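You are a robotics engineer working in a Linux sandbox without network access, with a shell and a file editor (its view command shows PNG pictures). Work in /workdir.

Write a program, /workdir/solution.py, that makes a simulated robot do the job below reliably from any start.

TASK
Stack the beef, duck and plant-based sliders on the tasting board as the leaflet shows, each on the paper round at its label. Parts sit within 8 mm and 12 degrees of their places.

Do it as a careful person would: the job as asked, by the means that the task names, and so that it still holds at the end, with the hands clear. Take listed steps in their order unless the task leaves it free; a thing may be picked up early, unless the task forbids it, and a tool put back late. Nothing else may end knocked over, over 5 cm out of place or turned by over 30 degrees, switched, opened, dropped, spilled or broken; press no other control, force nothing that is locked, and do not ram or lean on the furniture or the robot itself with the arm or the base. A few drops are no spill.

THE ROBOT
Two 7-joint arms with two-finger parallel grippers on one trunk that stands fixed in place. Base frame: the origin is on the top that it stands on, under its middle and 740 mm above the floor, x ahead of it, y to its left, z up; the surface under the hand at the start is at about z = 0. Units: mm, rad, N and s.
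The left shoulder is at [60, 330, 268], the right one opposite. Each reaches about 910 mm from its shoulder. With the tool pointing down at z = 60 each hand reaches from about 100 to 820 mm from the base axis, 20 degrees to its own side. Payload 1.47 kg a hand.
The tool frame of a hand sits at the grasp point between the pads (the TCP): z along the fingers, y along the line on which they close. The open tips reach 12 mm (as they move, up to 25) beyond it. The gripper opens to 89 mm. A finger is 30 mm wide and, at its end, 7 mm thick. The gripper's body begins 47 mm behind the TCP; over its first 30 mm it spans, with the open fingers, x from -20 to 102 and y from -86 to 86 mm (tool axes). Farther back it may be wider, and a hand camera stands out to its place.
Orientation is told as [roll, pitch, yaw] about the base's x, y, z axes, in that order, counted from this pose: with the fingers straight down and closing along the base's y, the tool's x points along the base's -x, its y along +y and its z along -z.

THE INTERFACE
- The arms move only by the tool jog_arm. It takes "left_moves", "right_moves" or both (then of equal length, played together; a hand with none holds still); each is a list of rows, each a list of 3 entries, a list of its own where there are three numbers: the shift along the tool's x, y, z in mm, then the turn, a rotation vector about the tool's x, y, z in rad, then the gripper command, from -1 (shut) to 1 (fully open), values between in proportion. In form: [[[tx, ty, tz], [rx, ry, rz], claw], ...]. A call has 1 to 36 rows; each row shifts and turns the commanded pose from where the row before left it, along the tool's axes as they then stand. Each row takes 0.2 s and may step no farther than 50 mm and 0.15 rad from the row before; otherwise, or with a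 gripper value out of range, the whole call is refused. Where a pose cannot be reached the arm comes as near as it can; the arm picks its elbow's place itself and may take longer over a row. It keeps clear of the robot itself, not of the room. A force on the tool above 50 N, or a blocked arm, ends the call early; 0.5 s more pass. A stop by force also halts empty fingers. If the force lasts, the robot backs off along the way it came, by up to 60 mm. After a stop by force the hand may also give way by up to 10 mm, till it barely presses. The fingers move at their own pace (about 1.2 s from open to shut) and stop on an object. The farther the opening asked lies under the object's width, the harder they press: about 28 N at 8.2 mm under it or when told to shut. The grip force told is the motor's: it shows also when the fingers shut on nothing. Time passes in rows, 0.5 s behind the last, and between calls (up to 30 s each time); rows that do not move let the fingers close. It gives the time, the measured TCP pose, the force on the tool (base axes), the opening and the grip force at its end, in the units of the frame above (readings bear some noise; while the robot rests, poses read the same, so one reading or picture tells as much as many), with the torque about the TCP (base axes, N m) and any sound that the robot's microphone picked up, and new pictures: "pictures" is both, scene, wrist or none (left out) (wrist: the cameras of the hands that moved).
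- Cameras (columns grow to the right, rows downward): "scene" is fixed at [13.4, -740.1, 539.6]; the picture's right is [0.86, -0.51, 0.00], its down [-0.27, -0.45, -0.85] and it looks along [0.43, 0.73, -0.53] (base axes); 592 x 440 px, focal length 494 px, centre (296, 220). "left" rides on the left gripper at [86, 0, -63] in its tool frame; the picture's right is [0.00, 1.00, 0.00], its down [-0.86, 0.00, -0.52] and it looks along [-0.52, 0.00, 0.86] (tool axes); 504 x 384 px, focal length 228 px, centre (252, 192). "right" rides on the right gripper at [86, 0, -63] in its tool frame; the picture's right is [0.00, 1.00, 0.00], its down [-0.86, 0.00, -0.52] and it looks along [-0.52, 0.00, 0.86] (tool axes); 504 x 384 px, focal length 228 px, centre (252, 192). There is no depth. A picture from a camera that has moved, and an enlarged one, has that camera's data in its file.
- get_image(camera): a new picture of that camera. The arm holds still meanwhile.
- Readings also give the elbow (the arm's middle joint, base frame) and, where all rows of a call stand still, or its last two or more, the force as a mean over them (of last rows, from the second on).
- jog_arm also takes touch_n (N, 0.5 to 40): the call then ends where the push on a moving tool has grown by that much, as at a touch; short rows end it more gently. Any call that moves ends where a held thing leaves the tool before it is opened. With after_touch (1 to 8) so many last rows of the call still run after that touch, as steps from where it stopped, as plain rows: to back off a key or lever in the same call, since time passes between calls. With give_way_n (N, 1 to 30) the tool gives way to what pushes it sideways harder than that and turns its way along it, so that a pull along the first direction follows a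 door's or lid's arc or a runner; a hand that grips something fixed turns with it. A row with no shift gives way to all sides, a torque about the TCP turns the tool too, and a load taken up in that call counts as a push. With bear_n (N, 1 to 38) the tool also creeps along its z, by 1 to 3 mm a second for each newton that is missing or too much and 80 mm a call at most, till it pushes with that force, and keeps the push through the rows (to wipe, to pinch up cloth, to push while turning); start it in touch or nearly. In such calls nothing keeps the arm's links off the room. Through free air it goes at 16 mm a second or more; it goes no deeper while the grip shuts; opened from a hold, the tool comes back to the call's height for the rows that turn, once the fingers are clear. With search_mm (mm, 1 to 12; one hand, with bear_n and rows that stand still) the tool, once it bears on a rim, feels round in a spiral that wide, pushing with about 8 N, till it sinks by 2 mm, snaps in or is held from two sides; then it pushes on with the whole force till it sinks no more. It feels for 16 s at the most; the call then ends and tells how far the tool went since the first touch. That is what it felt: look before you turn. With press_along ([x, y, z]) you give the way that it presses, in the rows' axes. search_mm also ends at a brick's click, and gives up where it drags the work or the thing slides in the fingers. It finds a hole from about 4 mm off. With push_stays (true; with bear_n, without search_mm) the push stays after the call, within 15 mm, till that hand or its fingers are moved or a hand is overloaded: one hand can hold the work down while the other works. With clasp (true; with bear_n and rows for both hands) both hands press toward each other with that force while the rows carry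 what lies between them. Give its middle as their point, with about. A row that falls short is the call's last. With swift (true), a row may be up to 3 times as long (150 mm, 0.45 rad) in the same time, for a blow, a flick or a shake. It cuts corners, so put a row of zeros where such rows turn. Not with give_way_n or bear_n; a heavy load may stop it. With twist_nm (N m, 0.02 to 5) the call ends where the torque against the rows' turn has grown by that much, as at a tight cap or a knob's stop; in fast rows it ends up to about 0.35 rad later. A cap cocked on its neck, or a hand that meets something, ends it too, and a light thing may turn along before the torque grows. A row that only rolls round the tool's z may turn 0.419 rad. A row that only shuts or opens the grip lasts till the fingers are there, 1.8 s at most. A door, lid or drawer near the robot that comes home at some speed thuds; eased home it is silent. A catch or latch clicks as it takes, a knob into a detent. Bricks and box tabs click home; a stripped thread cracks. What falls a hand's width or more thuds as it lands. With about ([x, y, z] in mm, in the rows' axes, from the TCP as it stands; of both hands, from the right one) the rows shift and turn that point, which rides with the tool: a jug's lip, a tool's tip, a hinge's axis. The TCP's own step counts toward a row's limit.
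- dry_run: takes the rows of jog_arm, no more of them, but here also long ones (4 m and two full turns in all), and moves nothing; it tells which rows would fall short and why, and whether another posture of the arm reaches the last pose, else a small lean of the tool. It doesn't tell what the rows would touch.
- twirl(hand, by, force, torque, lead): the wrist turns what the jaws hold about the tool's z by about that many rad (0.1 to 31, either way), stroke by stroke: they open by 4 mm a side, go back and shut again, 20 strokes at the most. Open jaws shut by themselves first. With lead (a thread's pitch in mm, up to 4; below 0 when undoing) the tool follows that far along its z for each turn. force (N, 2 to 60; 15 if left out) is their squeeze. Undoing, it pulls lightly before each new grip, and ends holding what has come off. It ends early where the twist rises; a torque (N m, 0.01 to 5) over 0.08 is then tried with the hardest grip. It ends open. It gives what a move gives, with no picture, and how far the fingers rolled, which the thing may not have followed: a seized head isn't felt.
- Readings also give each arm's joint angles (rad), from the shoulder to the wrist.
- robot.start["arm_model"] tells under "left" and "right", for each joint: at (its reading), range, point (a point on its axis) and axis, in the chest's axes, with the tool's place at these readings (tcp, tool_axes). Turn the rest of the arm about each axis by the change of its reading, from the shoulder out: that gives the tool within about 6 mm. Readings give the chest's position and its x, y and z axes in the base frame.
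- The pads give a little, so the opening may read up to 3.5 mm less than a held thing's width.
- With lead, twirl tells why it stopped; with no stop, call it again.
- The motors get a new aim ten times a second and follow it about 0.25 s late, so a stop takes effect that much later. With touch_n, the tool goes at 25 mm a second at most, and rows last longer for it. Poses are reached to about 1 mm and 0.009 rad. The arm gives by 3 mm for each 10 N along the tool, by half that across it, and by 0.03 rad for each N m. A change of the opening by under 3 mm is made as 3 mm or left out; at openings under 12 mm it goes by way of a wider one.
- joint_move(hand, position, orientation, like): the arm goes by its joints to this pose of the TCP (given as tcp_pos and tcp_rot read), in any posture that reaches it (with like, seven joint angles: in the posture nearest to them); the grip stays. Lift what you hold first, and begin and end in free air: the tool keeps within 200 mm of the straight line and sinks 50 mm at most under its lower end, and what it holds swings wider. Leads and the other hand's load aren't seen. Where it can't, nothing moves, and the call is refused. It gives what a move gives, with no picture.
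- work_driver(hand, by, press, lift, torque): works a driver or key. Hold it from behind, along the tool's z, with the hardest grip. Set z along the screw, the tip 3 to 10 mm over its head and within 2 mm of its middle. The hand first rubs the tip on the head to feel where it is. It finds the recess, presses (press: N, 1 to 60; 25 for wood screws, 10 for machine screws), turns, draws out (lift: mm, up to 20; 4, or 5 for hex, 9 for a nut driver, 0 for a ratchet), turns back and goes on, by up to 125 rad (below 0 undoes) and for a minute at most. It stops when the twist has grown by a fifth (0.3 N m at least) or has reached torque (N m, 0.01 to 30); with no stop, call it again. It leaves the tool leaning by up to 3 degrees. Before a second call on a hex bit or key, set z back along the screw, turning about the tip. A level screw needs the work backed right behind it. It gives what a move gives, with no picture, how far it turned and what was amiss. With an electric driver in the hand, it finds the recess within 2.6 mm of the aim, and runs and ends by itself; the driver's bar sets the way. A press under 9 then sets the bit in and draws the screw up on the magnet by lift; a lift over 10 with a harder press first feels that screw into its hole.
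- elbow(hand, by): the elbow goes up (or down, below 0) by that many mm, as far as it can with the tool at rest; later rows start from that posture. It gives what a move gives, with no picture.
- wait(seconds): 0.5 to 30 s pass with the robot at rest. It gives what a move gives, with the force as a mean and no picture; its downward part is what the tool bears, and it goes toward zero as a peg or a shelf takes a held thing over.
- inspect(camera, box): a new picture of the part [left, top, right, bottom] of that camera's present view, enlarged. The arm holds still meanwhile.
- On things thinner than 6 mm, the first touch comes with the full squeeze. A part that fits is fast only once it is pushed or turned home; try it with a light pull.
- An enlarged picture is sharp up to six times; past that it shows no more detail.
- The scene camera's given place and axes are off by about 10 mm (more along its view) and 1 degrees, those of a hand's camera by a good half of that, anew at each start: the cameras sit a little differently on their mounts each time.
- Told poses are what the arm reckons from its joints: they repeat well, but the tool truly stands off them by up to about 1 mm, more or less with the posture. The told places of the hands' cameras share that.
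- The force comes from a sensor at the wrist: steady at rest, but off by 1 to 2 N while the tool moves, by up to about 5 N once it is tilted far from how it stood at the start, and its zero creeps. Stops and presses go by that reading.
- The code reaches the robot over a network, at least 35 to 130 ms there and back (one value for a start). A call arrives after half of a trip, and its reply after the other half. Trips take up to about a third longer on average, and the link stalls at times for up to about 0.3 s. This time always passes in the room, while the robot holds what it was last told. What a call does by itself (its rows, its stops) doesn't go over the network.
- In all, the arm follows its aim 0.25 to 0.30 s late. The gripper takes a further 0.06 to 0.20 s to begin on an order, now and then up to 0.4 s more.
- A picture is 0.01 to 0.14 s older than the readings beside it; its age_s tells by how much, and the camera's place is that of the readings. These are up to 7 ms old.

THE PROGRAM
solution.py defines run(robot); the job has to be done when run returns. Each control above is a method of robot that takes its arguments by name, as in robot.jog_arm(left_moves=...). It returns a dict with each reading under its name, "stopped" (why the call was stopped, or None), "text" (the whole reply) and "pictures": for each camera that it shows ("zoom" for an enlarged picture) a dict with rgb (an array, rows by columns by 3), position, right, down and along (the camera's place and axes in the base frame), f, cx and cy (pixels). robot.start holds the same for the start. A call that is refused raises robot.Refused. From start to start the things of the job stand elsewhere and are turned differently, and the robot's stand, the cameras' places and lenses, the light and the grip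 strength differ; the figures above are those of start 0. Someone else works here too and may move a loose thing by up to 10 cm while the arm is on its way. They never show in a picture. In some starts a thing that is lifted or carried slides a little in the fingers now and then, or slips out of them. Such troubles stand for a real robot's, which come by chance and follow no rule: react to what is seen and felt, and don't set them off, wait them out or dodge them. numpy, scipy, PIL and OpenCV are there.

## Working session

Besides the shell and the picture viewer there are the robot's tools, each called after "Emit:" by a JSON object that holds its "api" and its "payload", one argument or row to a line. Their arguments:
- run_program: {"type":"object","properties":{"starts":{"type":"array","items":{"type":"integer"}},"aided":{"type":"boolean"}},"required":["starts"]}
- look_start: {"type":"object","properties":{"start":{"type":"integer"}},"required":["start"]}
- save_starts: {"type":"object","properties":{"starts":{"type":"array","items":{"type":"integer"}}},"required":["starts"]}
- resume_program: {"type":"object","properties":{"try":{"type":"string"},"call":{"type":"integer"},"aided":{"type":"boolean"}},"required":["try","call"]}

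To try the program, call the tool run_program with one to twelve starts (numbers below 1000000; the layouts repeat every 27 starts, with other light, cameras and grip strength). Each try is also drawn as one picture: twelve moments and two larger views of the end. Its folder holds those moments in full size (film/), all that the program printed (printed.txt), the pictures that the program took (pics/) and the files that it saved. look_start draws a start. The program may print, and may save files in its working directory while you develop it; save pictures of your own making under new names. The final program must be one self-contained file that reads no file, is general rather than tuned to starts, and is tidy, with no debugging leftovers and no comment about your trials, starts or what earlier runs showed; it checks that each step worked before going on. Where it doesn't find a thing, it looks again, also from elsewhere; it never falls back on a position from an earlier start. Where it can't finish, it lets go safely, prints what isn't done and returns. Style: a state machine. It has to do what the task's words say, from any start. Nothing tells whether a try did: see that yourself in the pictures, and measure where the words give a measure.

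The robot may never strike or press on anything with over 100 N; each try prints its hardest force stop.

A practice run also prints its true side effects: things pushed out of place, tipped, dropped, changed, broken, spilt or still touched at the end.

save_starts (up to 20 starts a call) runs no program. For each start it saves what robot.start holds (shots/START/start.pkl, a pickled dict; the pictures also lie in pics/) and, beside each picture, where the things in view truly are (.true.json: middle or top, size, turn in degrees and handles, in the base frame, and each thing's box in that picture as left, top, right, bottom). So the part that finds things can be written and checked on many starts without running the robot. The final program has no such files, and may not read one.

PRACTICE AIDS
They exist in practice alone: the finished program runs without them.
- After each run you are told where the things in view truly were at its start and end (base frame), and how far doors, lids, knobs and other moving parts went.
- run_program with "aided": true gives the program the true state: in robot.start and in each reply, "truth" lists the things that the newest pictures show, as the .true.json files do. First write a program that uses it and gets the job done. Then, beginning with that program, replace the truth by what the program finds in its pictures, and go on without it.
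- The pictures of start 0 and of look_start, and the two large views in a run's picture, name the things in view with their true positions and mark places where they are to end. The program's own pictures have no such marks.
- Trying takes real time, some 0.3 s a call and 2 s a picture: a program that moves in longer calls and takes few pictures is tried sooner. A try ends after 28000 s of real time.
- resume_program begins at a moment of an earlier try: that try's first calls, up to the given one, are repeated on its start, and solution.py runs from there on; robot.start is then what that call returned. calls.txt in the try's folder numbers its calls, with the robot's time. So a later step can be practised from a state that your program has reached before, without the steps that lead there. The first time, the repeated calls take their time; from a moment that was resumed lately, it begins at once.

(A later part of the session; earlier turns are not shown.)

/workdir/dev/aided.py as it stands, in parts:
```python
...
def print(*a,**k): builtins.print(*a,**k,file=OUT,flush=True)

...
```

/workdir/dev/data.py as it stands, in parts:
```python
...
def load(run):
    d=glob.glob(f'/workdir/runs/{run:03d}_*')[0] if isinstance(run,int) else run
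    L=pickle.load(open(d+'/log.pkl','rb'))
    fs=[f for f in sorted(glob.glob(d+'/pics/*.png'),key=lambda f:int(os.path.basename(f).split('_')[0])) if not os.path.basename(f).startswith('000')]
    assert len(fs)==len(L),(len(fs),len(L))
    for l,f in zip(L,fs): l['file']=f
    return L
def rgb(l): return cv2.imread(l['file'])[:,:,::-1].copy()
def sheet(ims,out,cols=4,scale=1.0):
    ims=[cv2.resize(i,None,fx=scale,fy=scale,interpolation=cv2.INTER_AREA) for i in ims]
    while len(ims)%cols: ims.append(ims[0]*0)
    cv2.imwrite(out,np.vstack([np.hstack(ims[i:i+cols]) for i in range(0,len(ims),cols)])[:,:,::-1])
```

View /workdir/view/a.png

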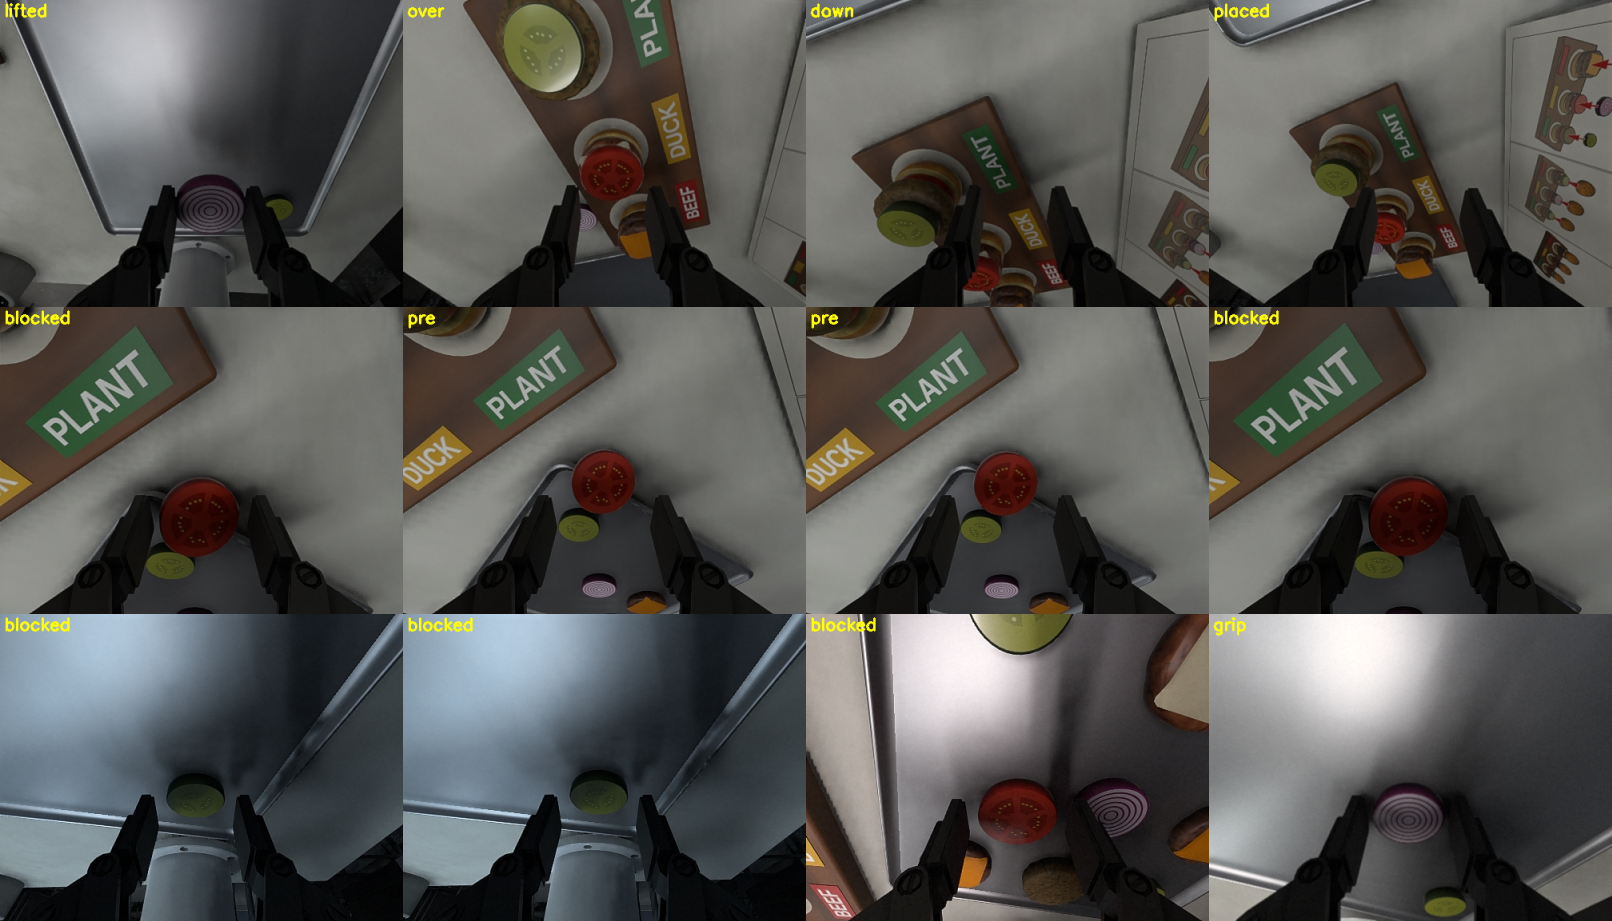

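```bash
cd /workdir; ls; ls dev runs view | head -100; cat dev/aided.py; cat dev/data.py
```

```text
dev
pics
runs
shots
solution.py
start0
view
dev:
aided.py
base.py
data.py
leaf.py
mont.py

runs:
002_start1
004_start0
005_start0
006_start0
007_start0
008_start1
009_start1
010_start0
011_start0
012_start0
013_start14
013_start16
013_start2
013_start21
013_start25
013_start35
013_start39
013_start4
013_start5
013_start9

view:
a.png
l0.png
r0.png
s0.png
s1.png
s2.png
import pickle
from collections import namedtuple
import numpy as np
from scipy.spatial.transform import Rotation

Kind = namedtuple("Kind", "width height squeeze stiffness square")
KINDS = {
    "heel": Kind(56, 16, 6.0, 0.7, False),
    "crown": Kind(56, 28, 4.5, 1.6, False),
    "cheddar": Kind(56, 11, 1.1, 3.2, True),
    "duck": Kind(54, 13, 2.5, 1.8, True),
    "plant": Kind(55, 14, 3.0, 1.4, False),
    "tomato": Kind(50, 10, 5.0, 0.5, False),
    "onion": Kind(46, 9, 2.2, 2.0, False),
    "pickle": Kind(40, 9, 4.5, 0.8, False),
}
NAMES = {'slider bun heel':'heel','sesame slider crown':'crown','cheddar beef patty':'cheddar','white cheese duck patty':'duck','plain plant-based patty':'plant','tomato slice':'tomato','red onion slice':'onion','pickle slice':'pickle'}
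RECIPE = (("heel", "heel", "heel"), ("cheddar", "duck", "tomato"), ("cheddar", "tomato", "plant"),
          ("pickle", "onion", "pickle"), ("crown", "crown", "crown"))
DOWN = np.diag([-1.0, 1.0, -1.0])
Pose = namedtuple("Pose", "x y z yaw lean", defaults=(0.0,))
LOG=[]
import builtins
OUT=open('out.txt','w')
def print(*a,**k): builtins.print(*a,**k,file=OUT,flush=True)

def axes(yaw, lean=0.0):
    return Rotation.from_euler("xyz", [0, -lean, yaw]).as_matrix() @ DOWN
def wrap(a, period=2*np.pi):
    return (a + period/2) % period - period/2
def tip(w): return float(np.interp(w,[30,40,50,56,65,75,89],[25,24.4,23,21.9,20.2,17.5,12.4]))
def drop(w,lean): return tip(w)*np.cos(lean)+15*abs(np.sin(lean))

class Arm:
    def __init__(self, robot, side):
        self.robot, self.side = robot, side
        self.sign = 1 if side == "left" else -1
        self.base = np.array(robot.start["arm_model"][side]["point"][0][:2])
        self.reply = robot.start
        self.opening = 89.0
    def read(self, n): return self.reply[f"{self.side}_{n}"]
    @property
    def position(self): return np.array(self.read("tcp_pos"))
    @property
    def axes(self): return Rotation.from_euler("xyz", self.read("tcp_rot")).as_matrix() @ DOWN
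    def polar(self, xy):
        d = np.array(xy[:2]) - self.base
        return np.hypot(*d), np.arctan2(d[1], d[0])
    def unwrap(self, xy, yaw):
        b = self.polar(xy)[1]
        return b + (yaw - b) % (2*np.pi)
    @property
    def pose(self):
        _, pitch, yaw = self.read("tcp_rot")
        mid = self.polar(self.position)[1] + np.pi + self.sign*self.read("joint angles")[6]
        return Pose(*self.position, mid + wrap(yaw - mid), -pitch)
    def rows(self, path, step, turn=0.14):
        rows, last, frame = [], np.array(self.pose), self.axes
        claw = 2*self.opening/89 - 1
        for goal in map(np.array, path):
            n = int(max(np.linalg.norm((goal-last)[:3])/step, np.linalg.norm((goal-last)[3:])/turn)) + 1
            for i in range(1, n+1):
                nxt = axes(*(last + (goal-last)*i/n)[3:])
                rows.append([(frame.T @ (goal-last)[:3]/n).tolist(), Rotation.from_matrix(frame.T @ nxt).as_rotvec().tolist(), claw])
                frame = nxt
            last = goal
        return rows
    def still(self): return [[0,0,0],[0,0,0],2*self.opening/89-1]
    def move(self, path, step=40, **opt):
        rows = self.rows(path, step, 0.13)
        for i in range(0, len(rows), 36):
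            self.reply = self.robot.jog_arm(**{self.side+"_moves": rows[i:i+36]}, **opt)
            if self.reply["stopped"]: break
        if self.reply["stopped"] and 'as much as was asked' not in self.reply["stopped"]: print('   STOP',self.position,self.reply["stopped"], [l for l in self.reply['text'].split('\n') if 'sound' in l or 'short' in l])
        elif 'short' in self.reply['text']: print('   SHORT',self.reply['text'])
        return self.reply["stopped"]
    def reaches(self, path):
        return "short" not in self.robot.dry_run(**{self.side+"_moves": self.rows(path, 400, 1.0)})["text"]
    def open_to(self, w):
        self.opening = w
        self.reply = self.robot.jog_arm(**{self.side+"_moves": [self.still()]})
        for _ in range(4):
            if abs(self.read("grip_width") - w) < 2.5: break
            self.reply = self.robot.wait(seconds=0.5)
    def force(self):
        f=[self.read("finger_force")]
        for _ in range(2):
            self.reply = self.robot.wait(seconds=0.5); f.append(self.read("finger_force"))
        return float(np.mean(f))
    def route(self, goal, height, start=None):
        start = start or self.pose
        def staging(p):
            r, b = self.polar(p)
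            r = max(r, 235)
            return Pose(*(self.base + r*np.array([np.cos(b), np.sin(b)])), height, p.yaw, p.lean)
        a, b = staging(start), staging(goal)
        mid = staging(Pose(*((np.array(a)+np.array(b))/2)))
        path = [start._replace(z=height), a, mid, b, goal._replace(z=height), goal]
        out=[]; last=start
        for p in path:
            if np.linalg.norm((np.array(p)-np.array(last))*[1,1,1,100,100])>1.5 or p is goal: out.append(p); last=p
        return out
    def look(self, tag, **info):
        self.reply = self.robot.jog_arm(**{self.side+"_moves": [self.still()]}, pictures='wrist') if 0 else {**self.reply, **self.robot.get_image(camera=self.side)}
        c=self.reply['pictures'][self.side]
        LOG.append(dict(tag=tag,side=self.side,pos=self.position,axes=self.axes,width=self.read('grip_width'),truth=self.reply['truth'],cam={k:v for k,v in c.items() if k!='rgb'},**info))
        return self.reply['truth']

def lean_needed(arm, xy):
    return np.radians(max(0, (197 - arm.polar(xy)[0])*0.225))

class Job:
    def __init__(s, robot):
        s.robot=robot; s.arms={k:Arm(robot,k) for k in ('left','right')}; s.parts=[]; s.board=None; s.tops=[16.,16.,16.]
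    def note(s,truth):
        for t in truth:
            if t['name']=='tasting board': s.board=(np.array(t['centre'][:2]),np.radians(t['yaw']))
            if t['name'] in NAMES:
                k=NAMES[t['name']]; xy=np.array(t['centre'][:2])
                s.parts=[p for p in s.parts if not(p['kind']==k and np.linalg.norm(p['xy']-xy)<30)]
                s.parts.append(dict(kind=k,xy=xy,yaw=np.radians(t['yaw']),floor=t['foot_top_z'][0],t=t))
    def round(s,i):
        c,a=s.board; u=np.array([np.cos(a),np.sin(a)]); v=np.array([-u[1],u[0]])
        return c+u*(i-1)*95+v*14
    def park(s,arm):
        goal=Pose(arm.base[0]+160,arm.base[1]+arm.sign*250,240,0)
        goal=goal._replace(yaw=arm.unwrap(goal,arm.sign*2.4))
        arm.move(arm.route(goal,max(200,arm.position[2])))
    def plan(s,arm,part,target):
        k=KINDS[part['kind']]
        lean=max(lean_needed(arm,part['xy']),lean_needed(arm,target))
        def cost(xy,yaw):
            r,b=arm.polar(xy); rho=abs((yaw-b)%(2*np.pi)-np.pi)
            c=0.1*rho**2+1e3*(rho>2.4)
            if r<215: c+=1e3*(rho>(0.5 if r<165 else 0.9))+rho**2
            front=xy[0]+max(-102*np.cos(yaw),80*abs(np.sin(yaw)))
            c+=(max(0,front-450)/30)**2
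            c+=1e3*(r+247*np.sin(lean)*np.cos(rho)>724)
            return c
        Y=np.radians(np.arange(0,360,5)); opts=[]
        for y in Y:
            cand=[y-part['yaw']+s.board[1]+q*np.pi/2 for q in range(4)] if k.square else Y
            c0=cost(part['xy'],y)+(wrap(y-part['yaw'],np.pi/2)**2*3 if k.square else 0)
            y0=arm.unwrap(part['xy'],y)
            c,z=min((cost(target,z)+0.05*(arm.unwrap(target,z)-y0)**2+0.3*np.sin(z-s.board[1])**2,z) for z in cand)
            opts.append((c0+c,y0,arm.unwrap(target,z)))
        c,y0,y1=min(opts)
        return c,y0,y1,lean
    def run(s):
        s.note(s.robot.start['truth'])
        for a in s.arms.values(): a.reply=s.robot.wait(seconds=.5); s.park(a)
        for a in s.arms.values():
            for y in (330,100,-100):
                g=Pose(300,a.sign*y,260,0); g=g._replace(yaw=a.unwrap(g,a.sign*np.pi/2 if y<500 else a.sign*1.7))
                a.move(a.route(g,260)); s.note(a.look('survey'))
            c,b=s.board
            for yaw,z,back in ((0.3,170,30),(1.5,110,10),(2.6,200,-10)):
                yaw=a.sign*yaw
                xy=c-back*np.array([np.cos(yaw),np.sin(yaw)])
                g=Pose(*xy,z,a.unwrap(xy,yaw))
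                a.move(a.route(g,max(z,a.position[2]))); s.note(a.look('calib'))
            s.park(a)
        cur=None
        for li,layer in enumerate(RECIPE):
            arm=s.arms['left' if layer[0] in('heel','crown') else 'right']
            if cur and cur is not arm: s.park(cur)
            cur=arm
            for i in sorted(range(3),key=lambda i:-arm.polar(s.round(i))[0]):
                for attempt in range(4):
                    if s.one(arm,layer[i],i): break
        s.park(cur)
    def free(s,kind):
        return [p for p in s.parts if p['kind']==kind and not any(np.linalg.norm(p['xy']-s.round(i))<12 and p['floor']<s.tops[i]-4 and p['floor']>14 for i in range(3))]
    def one(s,arm,kind,i):
        k=KINDS[kind]; target=s.round(i)
        c=s.free(kind)
        if not c: print('none',kind); return True
        part=min(c,key=lambda p:np.linalg.norm(p['xy']-target))
        for _ in range(3):
            cost,y0,y1,lean=s.plan(arm,part,target)
            wo=k.width+12; arm.opening=wo
            ahead=np.array([np.cos(y0),np.sin(y0)])
            xy=part['xy']-ahead*np.sin(lean)*(tip(k.width)-15)
            g=Pose(*xy,part['floor']+drop(wo,lean)+45,y0,lean)
            arm.move(arm.route(g,max(max(s.tops)+60,g.z)))
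            old=part['xy']; s.parts=[p for p in s.parts if p is not part]
            s.note(arm.look('pre',kind=kind,xy=old))
            c=s.free(kind)
            if not c: print('gone',kind); return True
            part=min(c,key=lambda p:np.linalg.norm(p['xy']-old))
            if np.linalg.norm(part['xy']-old)<3: break
            print('   MOVED',kind,old,part['t'])
        arm.move([g._replace(z=part['floor']+k.height+4+drop(wo,lean))],20)
        st=arm.move([g._replace(z=part['floor']-4+drop(wo,lean))],2.5,touch_n=2)
        floor=arm.position[2]-drop(wo,lean)
        if floor>part['floor']+3:
            print('   BLOCKED',kind,floor,part['t']); arm.look('blocked',kind=kind); arm.move([g],20); s.parts=[p for p in s.parts if p is not part]; s.note(arm.look('pre',kind=kind,xy=part['xy'])); return False
        zg=floor+1.0+drop(k.width-k.squeeze-1,lean)
        arm.move([g._replace(z=zg)],5)
        sq=k.squeeze; tr=[]
        for _ in range(5):
            arm.open_to(k.width-sq); f=arm.force(); tr.append((round(sq,1),round(k.width-arm.read('grip_width'),1),round(f,1)))
            if f>=(1.0 if kind=='tomato' else 1.7): break
            sq+=float(np.clip((2.8-f)/k.stiffness,0.5,2)); arm.open_to(k.width-sq+5)
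        hold=arm.position[2]-floor
        arm.look('grip',kind=kind)
        print(kind,i,'c%.1f lean %.0f rho %.1f %.1f sq %.0f'%(cost,np.degrees(lean),y0-arm.polar(xy)[1],y1-arm.polar(target)[1],np.degrees(wrap(y0-part['yaw'],np.pi/2))),'floor %.1f'%floor,tr,'t',arm.reply['clock'],end=' ')
        s.parts=[p for p in s.parts if p is not part]
        def inhand(tr):
            t=min([t for t in tr if NAMES.get(t['name'])==kind],key=lambda t:np.linalg.norm(np.array(t['centre'])-arm.position),default=None)
            if t is None: return None
            return t,arm.axes.T@(np.array(t['centre'])-arm.position)
        def lost():
            arm.open_to(k.width+12); arm.move([arm.pose._replace(z=max(arm.position[2],150))]); tr=arm.look('lost',kind=kind); print('   LOST',inhand(tr)); s.note(tr); return False
        height=max(max(s.tops),32 if arm.side=='left' else 18)+14+hold
        if arm.move([g._replace(z=height)],15): return lost()
        t,o=inhand(arm.look('lifted',kind=kind))
        ahead=np.array([np.cos(y1),np.sin(y1)])
        xy=target-(axes(y1,lean)@o)[:2]
        if arm.move(arm.route(Pose(*xy,height,y1,lean),height),25): return lost()
        tr=arm.look('over',kind=kind,slot=i,top=s.tops[i]); t,o2=inhand(tr)
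        s.note([x for x in tr if x['name']=='tasting board']); target=s.round(i)
        print('hand',o.round(0),o2.round(0),t['tilt'],'ff',arm.read('finger_force'),end=' ')
        xy=target-(axes(y1,lean)@o2)[:2]
        g=Pose(*xy,s.tops[i]+hold+0.3,y1,lean)
        if arm.move([g._replace(z=height),g._replace(z=g.z+7)],15): return lost()
        st=arm.move([g],2,touch_n=2.5)
        if st: print('touch at %.1f'%(arm.position[2]-g.z),end=' ')
        arm.look('down',kind=kind,slot=i,top=s.tops[i])
        arm.open_to(k.width+10)
        arm.move([g._replace(z=g.z+50)],15)
        tr=arm.look('placed',kind=kind,slot=i,top=s.tops[i]); t,_=inhand(tr)
        print('err',(np.array(t['centre'][:2])-target).round(0),t['foot_top_z'],'tilt',t['tilt'],'dyaw %.0f'%np.degrees(wrap(np.radians(t['yaw'])-s.board[1],np.pi/2)))
        s.tops[i]+=k.height
        return True

def run(robot):
    try: Job(robot).run()
    finally: pickle.dump(LOG,open('log.pkl','wb'))
import pickle,glob,cv2,numpy as np,os
def load(run):
    d=glob.glob(f'/workdir/runs/{run:03d}_*')[0] if isinstance(run,int) else run
    L=pickle.load(open(d+'/log.pkl','rb'))
    fs=[f for f in sorted(glob.glob(d+'/pics/*.png'),key=lambda f:int(os.path.basename(f).split('_')[0])) if not os.path.basename(f).startswith('000')]
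    assert len(fs)==len(L),(len(fs),len(L))
    for l,f in zip(L,fs): l['file']=f
    return L
def rgb(l): return cv2.imread(l['file'])[:,:,::-1].copy()
def sheet(ims,out,cols=4,scale=1.0):
    ims=[cv2.resize(i,None,fx=scale,fy=scale,interpolation=cv2.INTER_AREA) for i in ims]
    while len(ims)%cols: ims.append(ims[0]*0)
    cv2.imwrite(out,np.vstack([np.hstack(ims[i:i+cols]) for i in range(0,len(ims),cols)])[:,:,::-1])
```

```bash
cd /workdir; cat > /tmp/a.py <<'E'
import sys; sys.path.insert(0,'dev')
from data import *
L=load('runs/013_start16')
print([(i,l['tag'],l['side'][0]) for i,l in enumerate(L[:30])])
sheet([rgb(l) for l in L[:12]],'view/a.png',cols=3,scale=1.0)
E
python3 /tmp/a.py
```

```text
[(0, 'survey', 'l'), (1, 'survey', 'l'), (2, 'survey', 'l'), (3, 'calib', 'l'), (4, 'calib', 'l'), (5, 'calib', 'l'), (6, 'survey', 'r'), (7, 'survey', 'r'), (8, 'survey', 'r'), (9, 'calib', 'r'), (10, 'calib', 'r'), (11, 'calib', 'r'), (12, 'pre', 'l'), (13, 'grip', 'l'), (14, 'lifted', 'l'), (15, 'over', 'l'), (16, 'down', 'l'), (17, 'placed', 'l'), (18, 'pre', 'l'), (19, 'grip', 'l'), (20, 'lifted', 'l'), (21, 'over', 'l'), (22, 'down', 'l'), (23, 'placed', 'l'), (24, 'pre', 'l'), (25, 'grip', 'l'), (26, 'lifted', 'l'), (27, 'over', 'l'), (28, 'down', 'l'), (29, 'placed', 'l')]
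```

View /workdir/view/a.png

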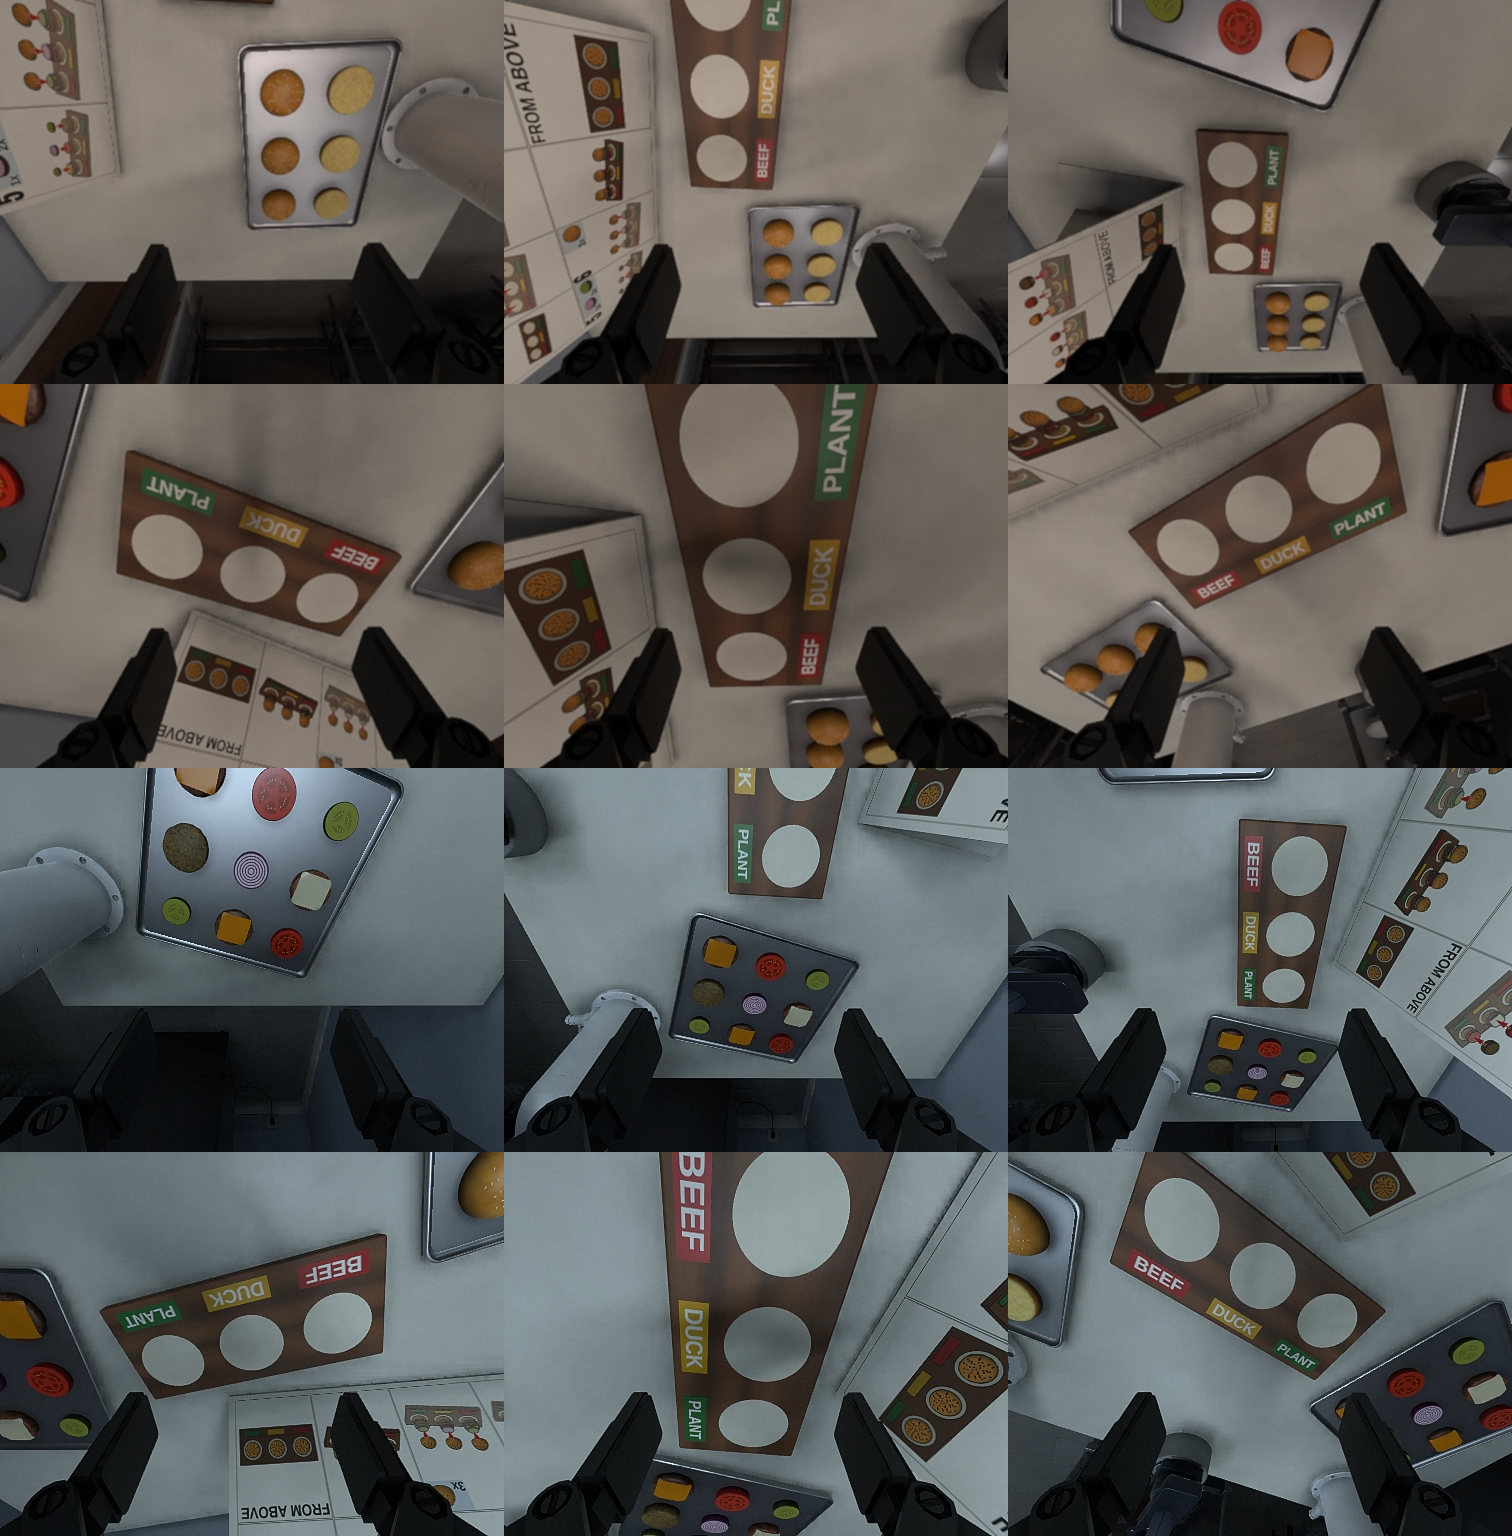

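View /workdir/start0/pics/000_scene.png

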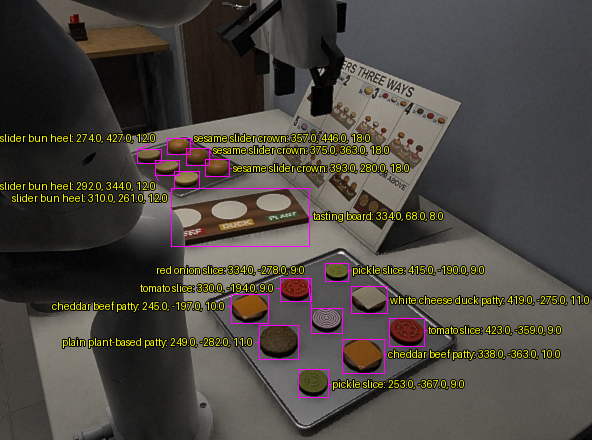

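```bash
cd /workdir; cat > /tmp/a.py <<'E'
import sys; sys.path.insert(0,'dev')
from data import *
L=load('runs/013_start16')
idx=[i for i,l in enumerate(L) if l['tag']=='pre']
ims=[]
for i in (idx[0],idx[4],idx[10],idx[13]):
    ims+= [rgb(L[i]),rgb(L[i+3]),rgb(L[i+4]),rgb(L[i+5])]
sheet(ims,'view/a.png',cols=4,scale=0.75)
E
python3 /tmp/a.py
```

```text
(no output)
```

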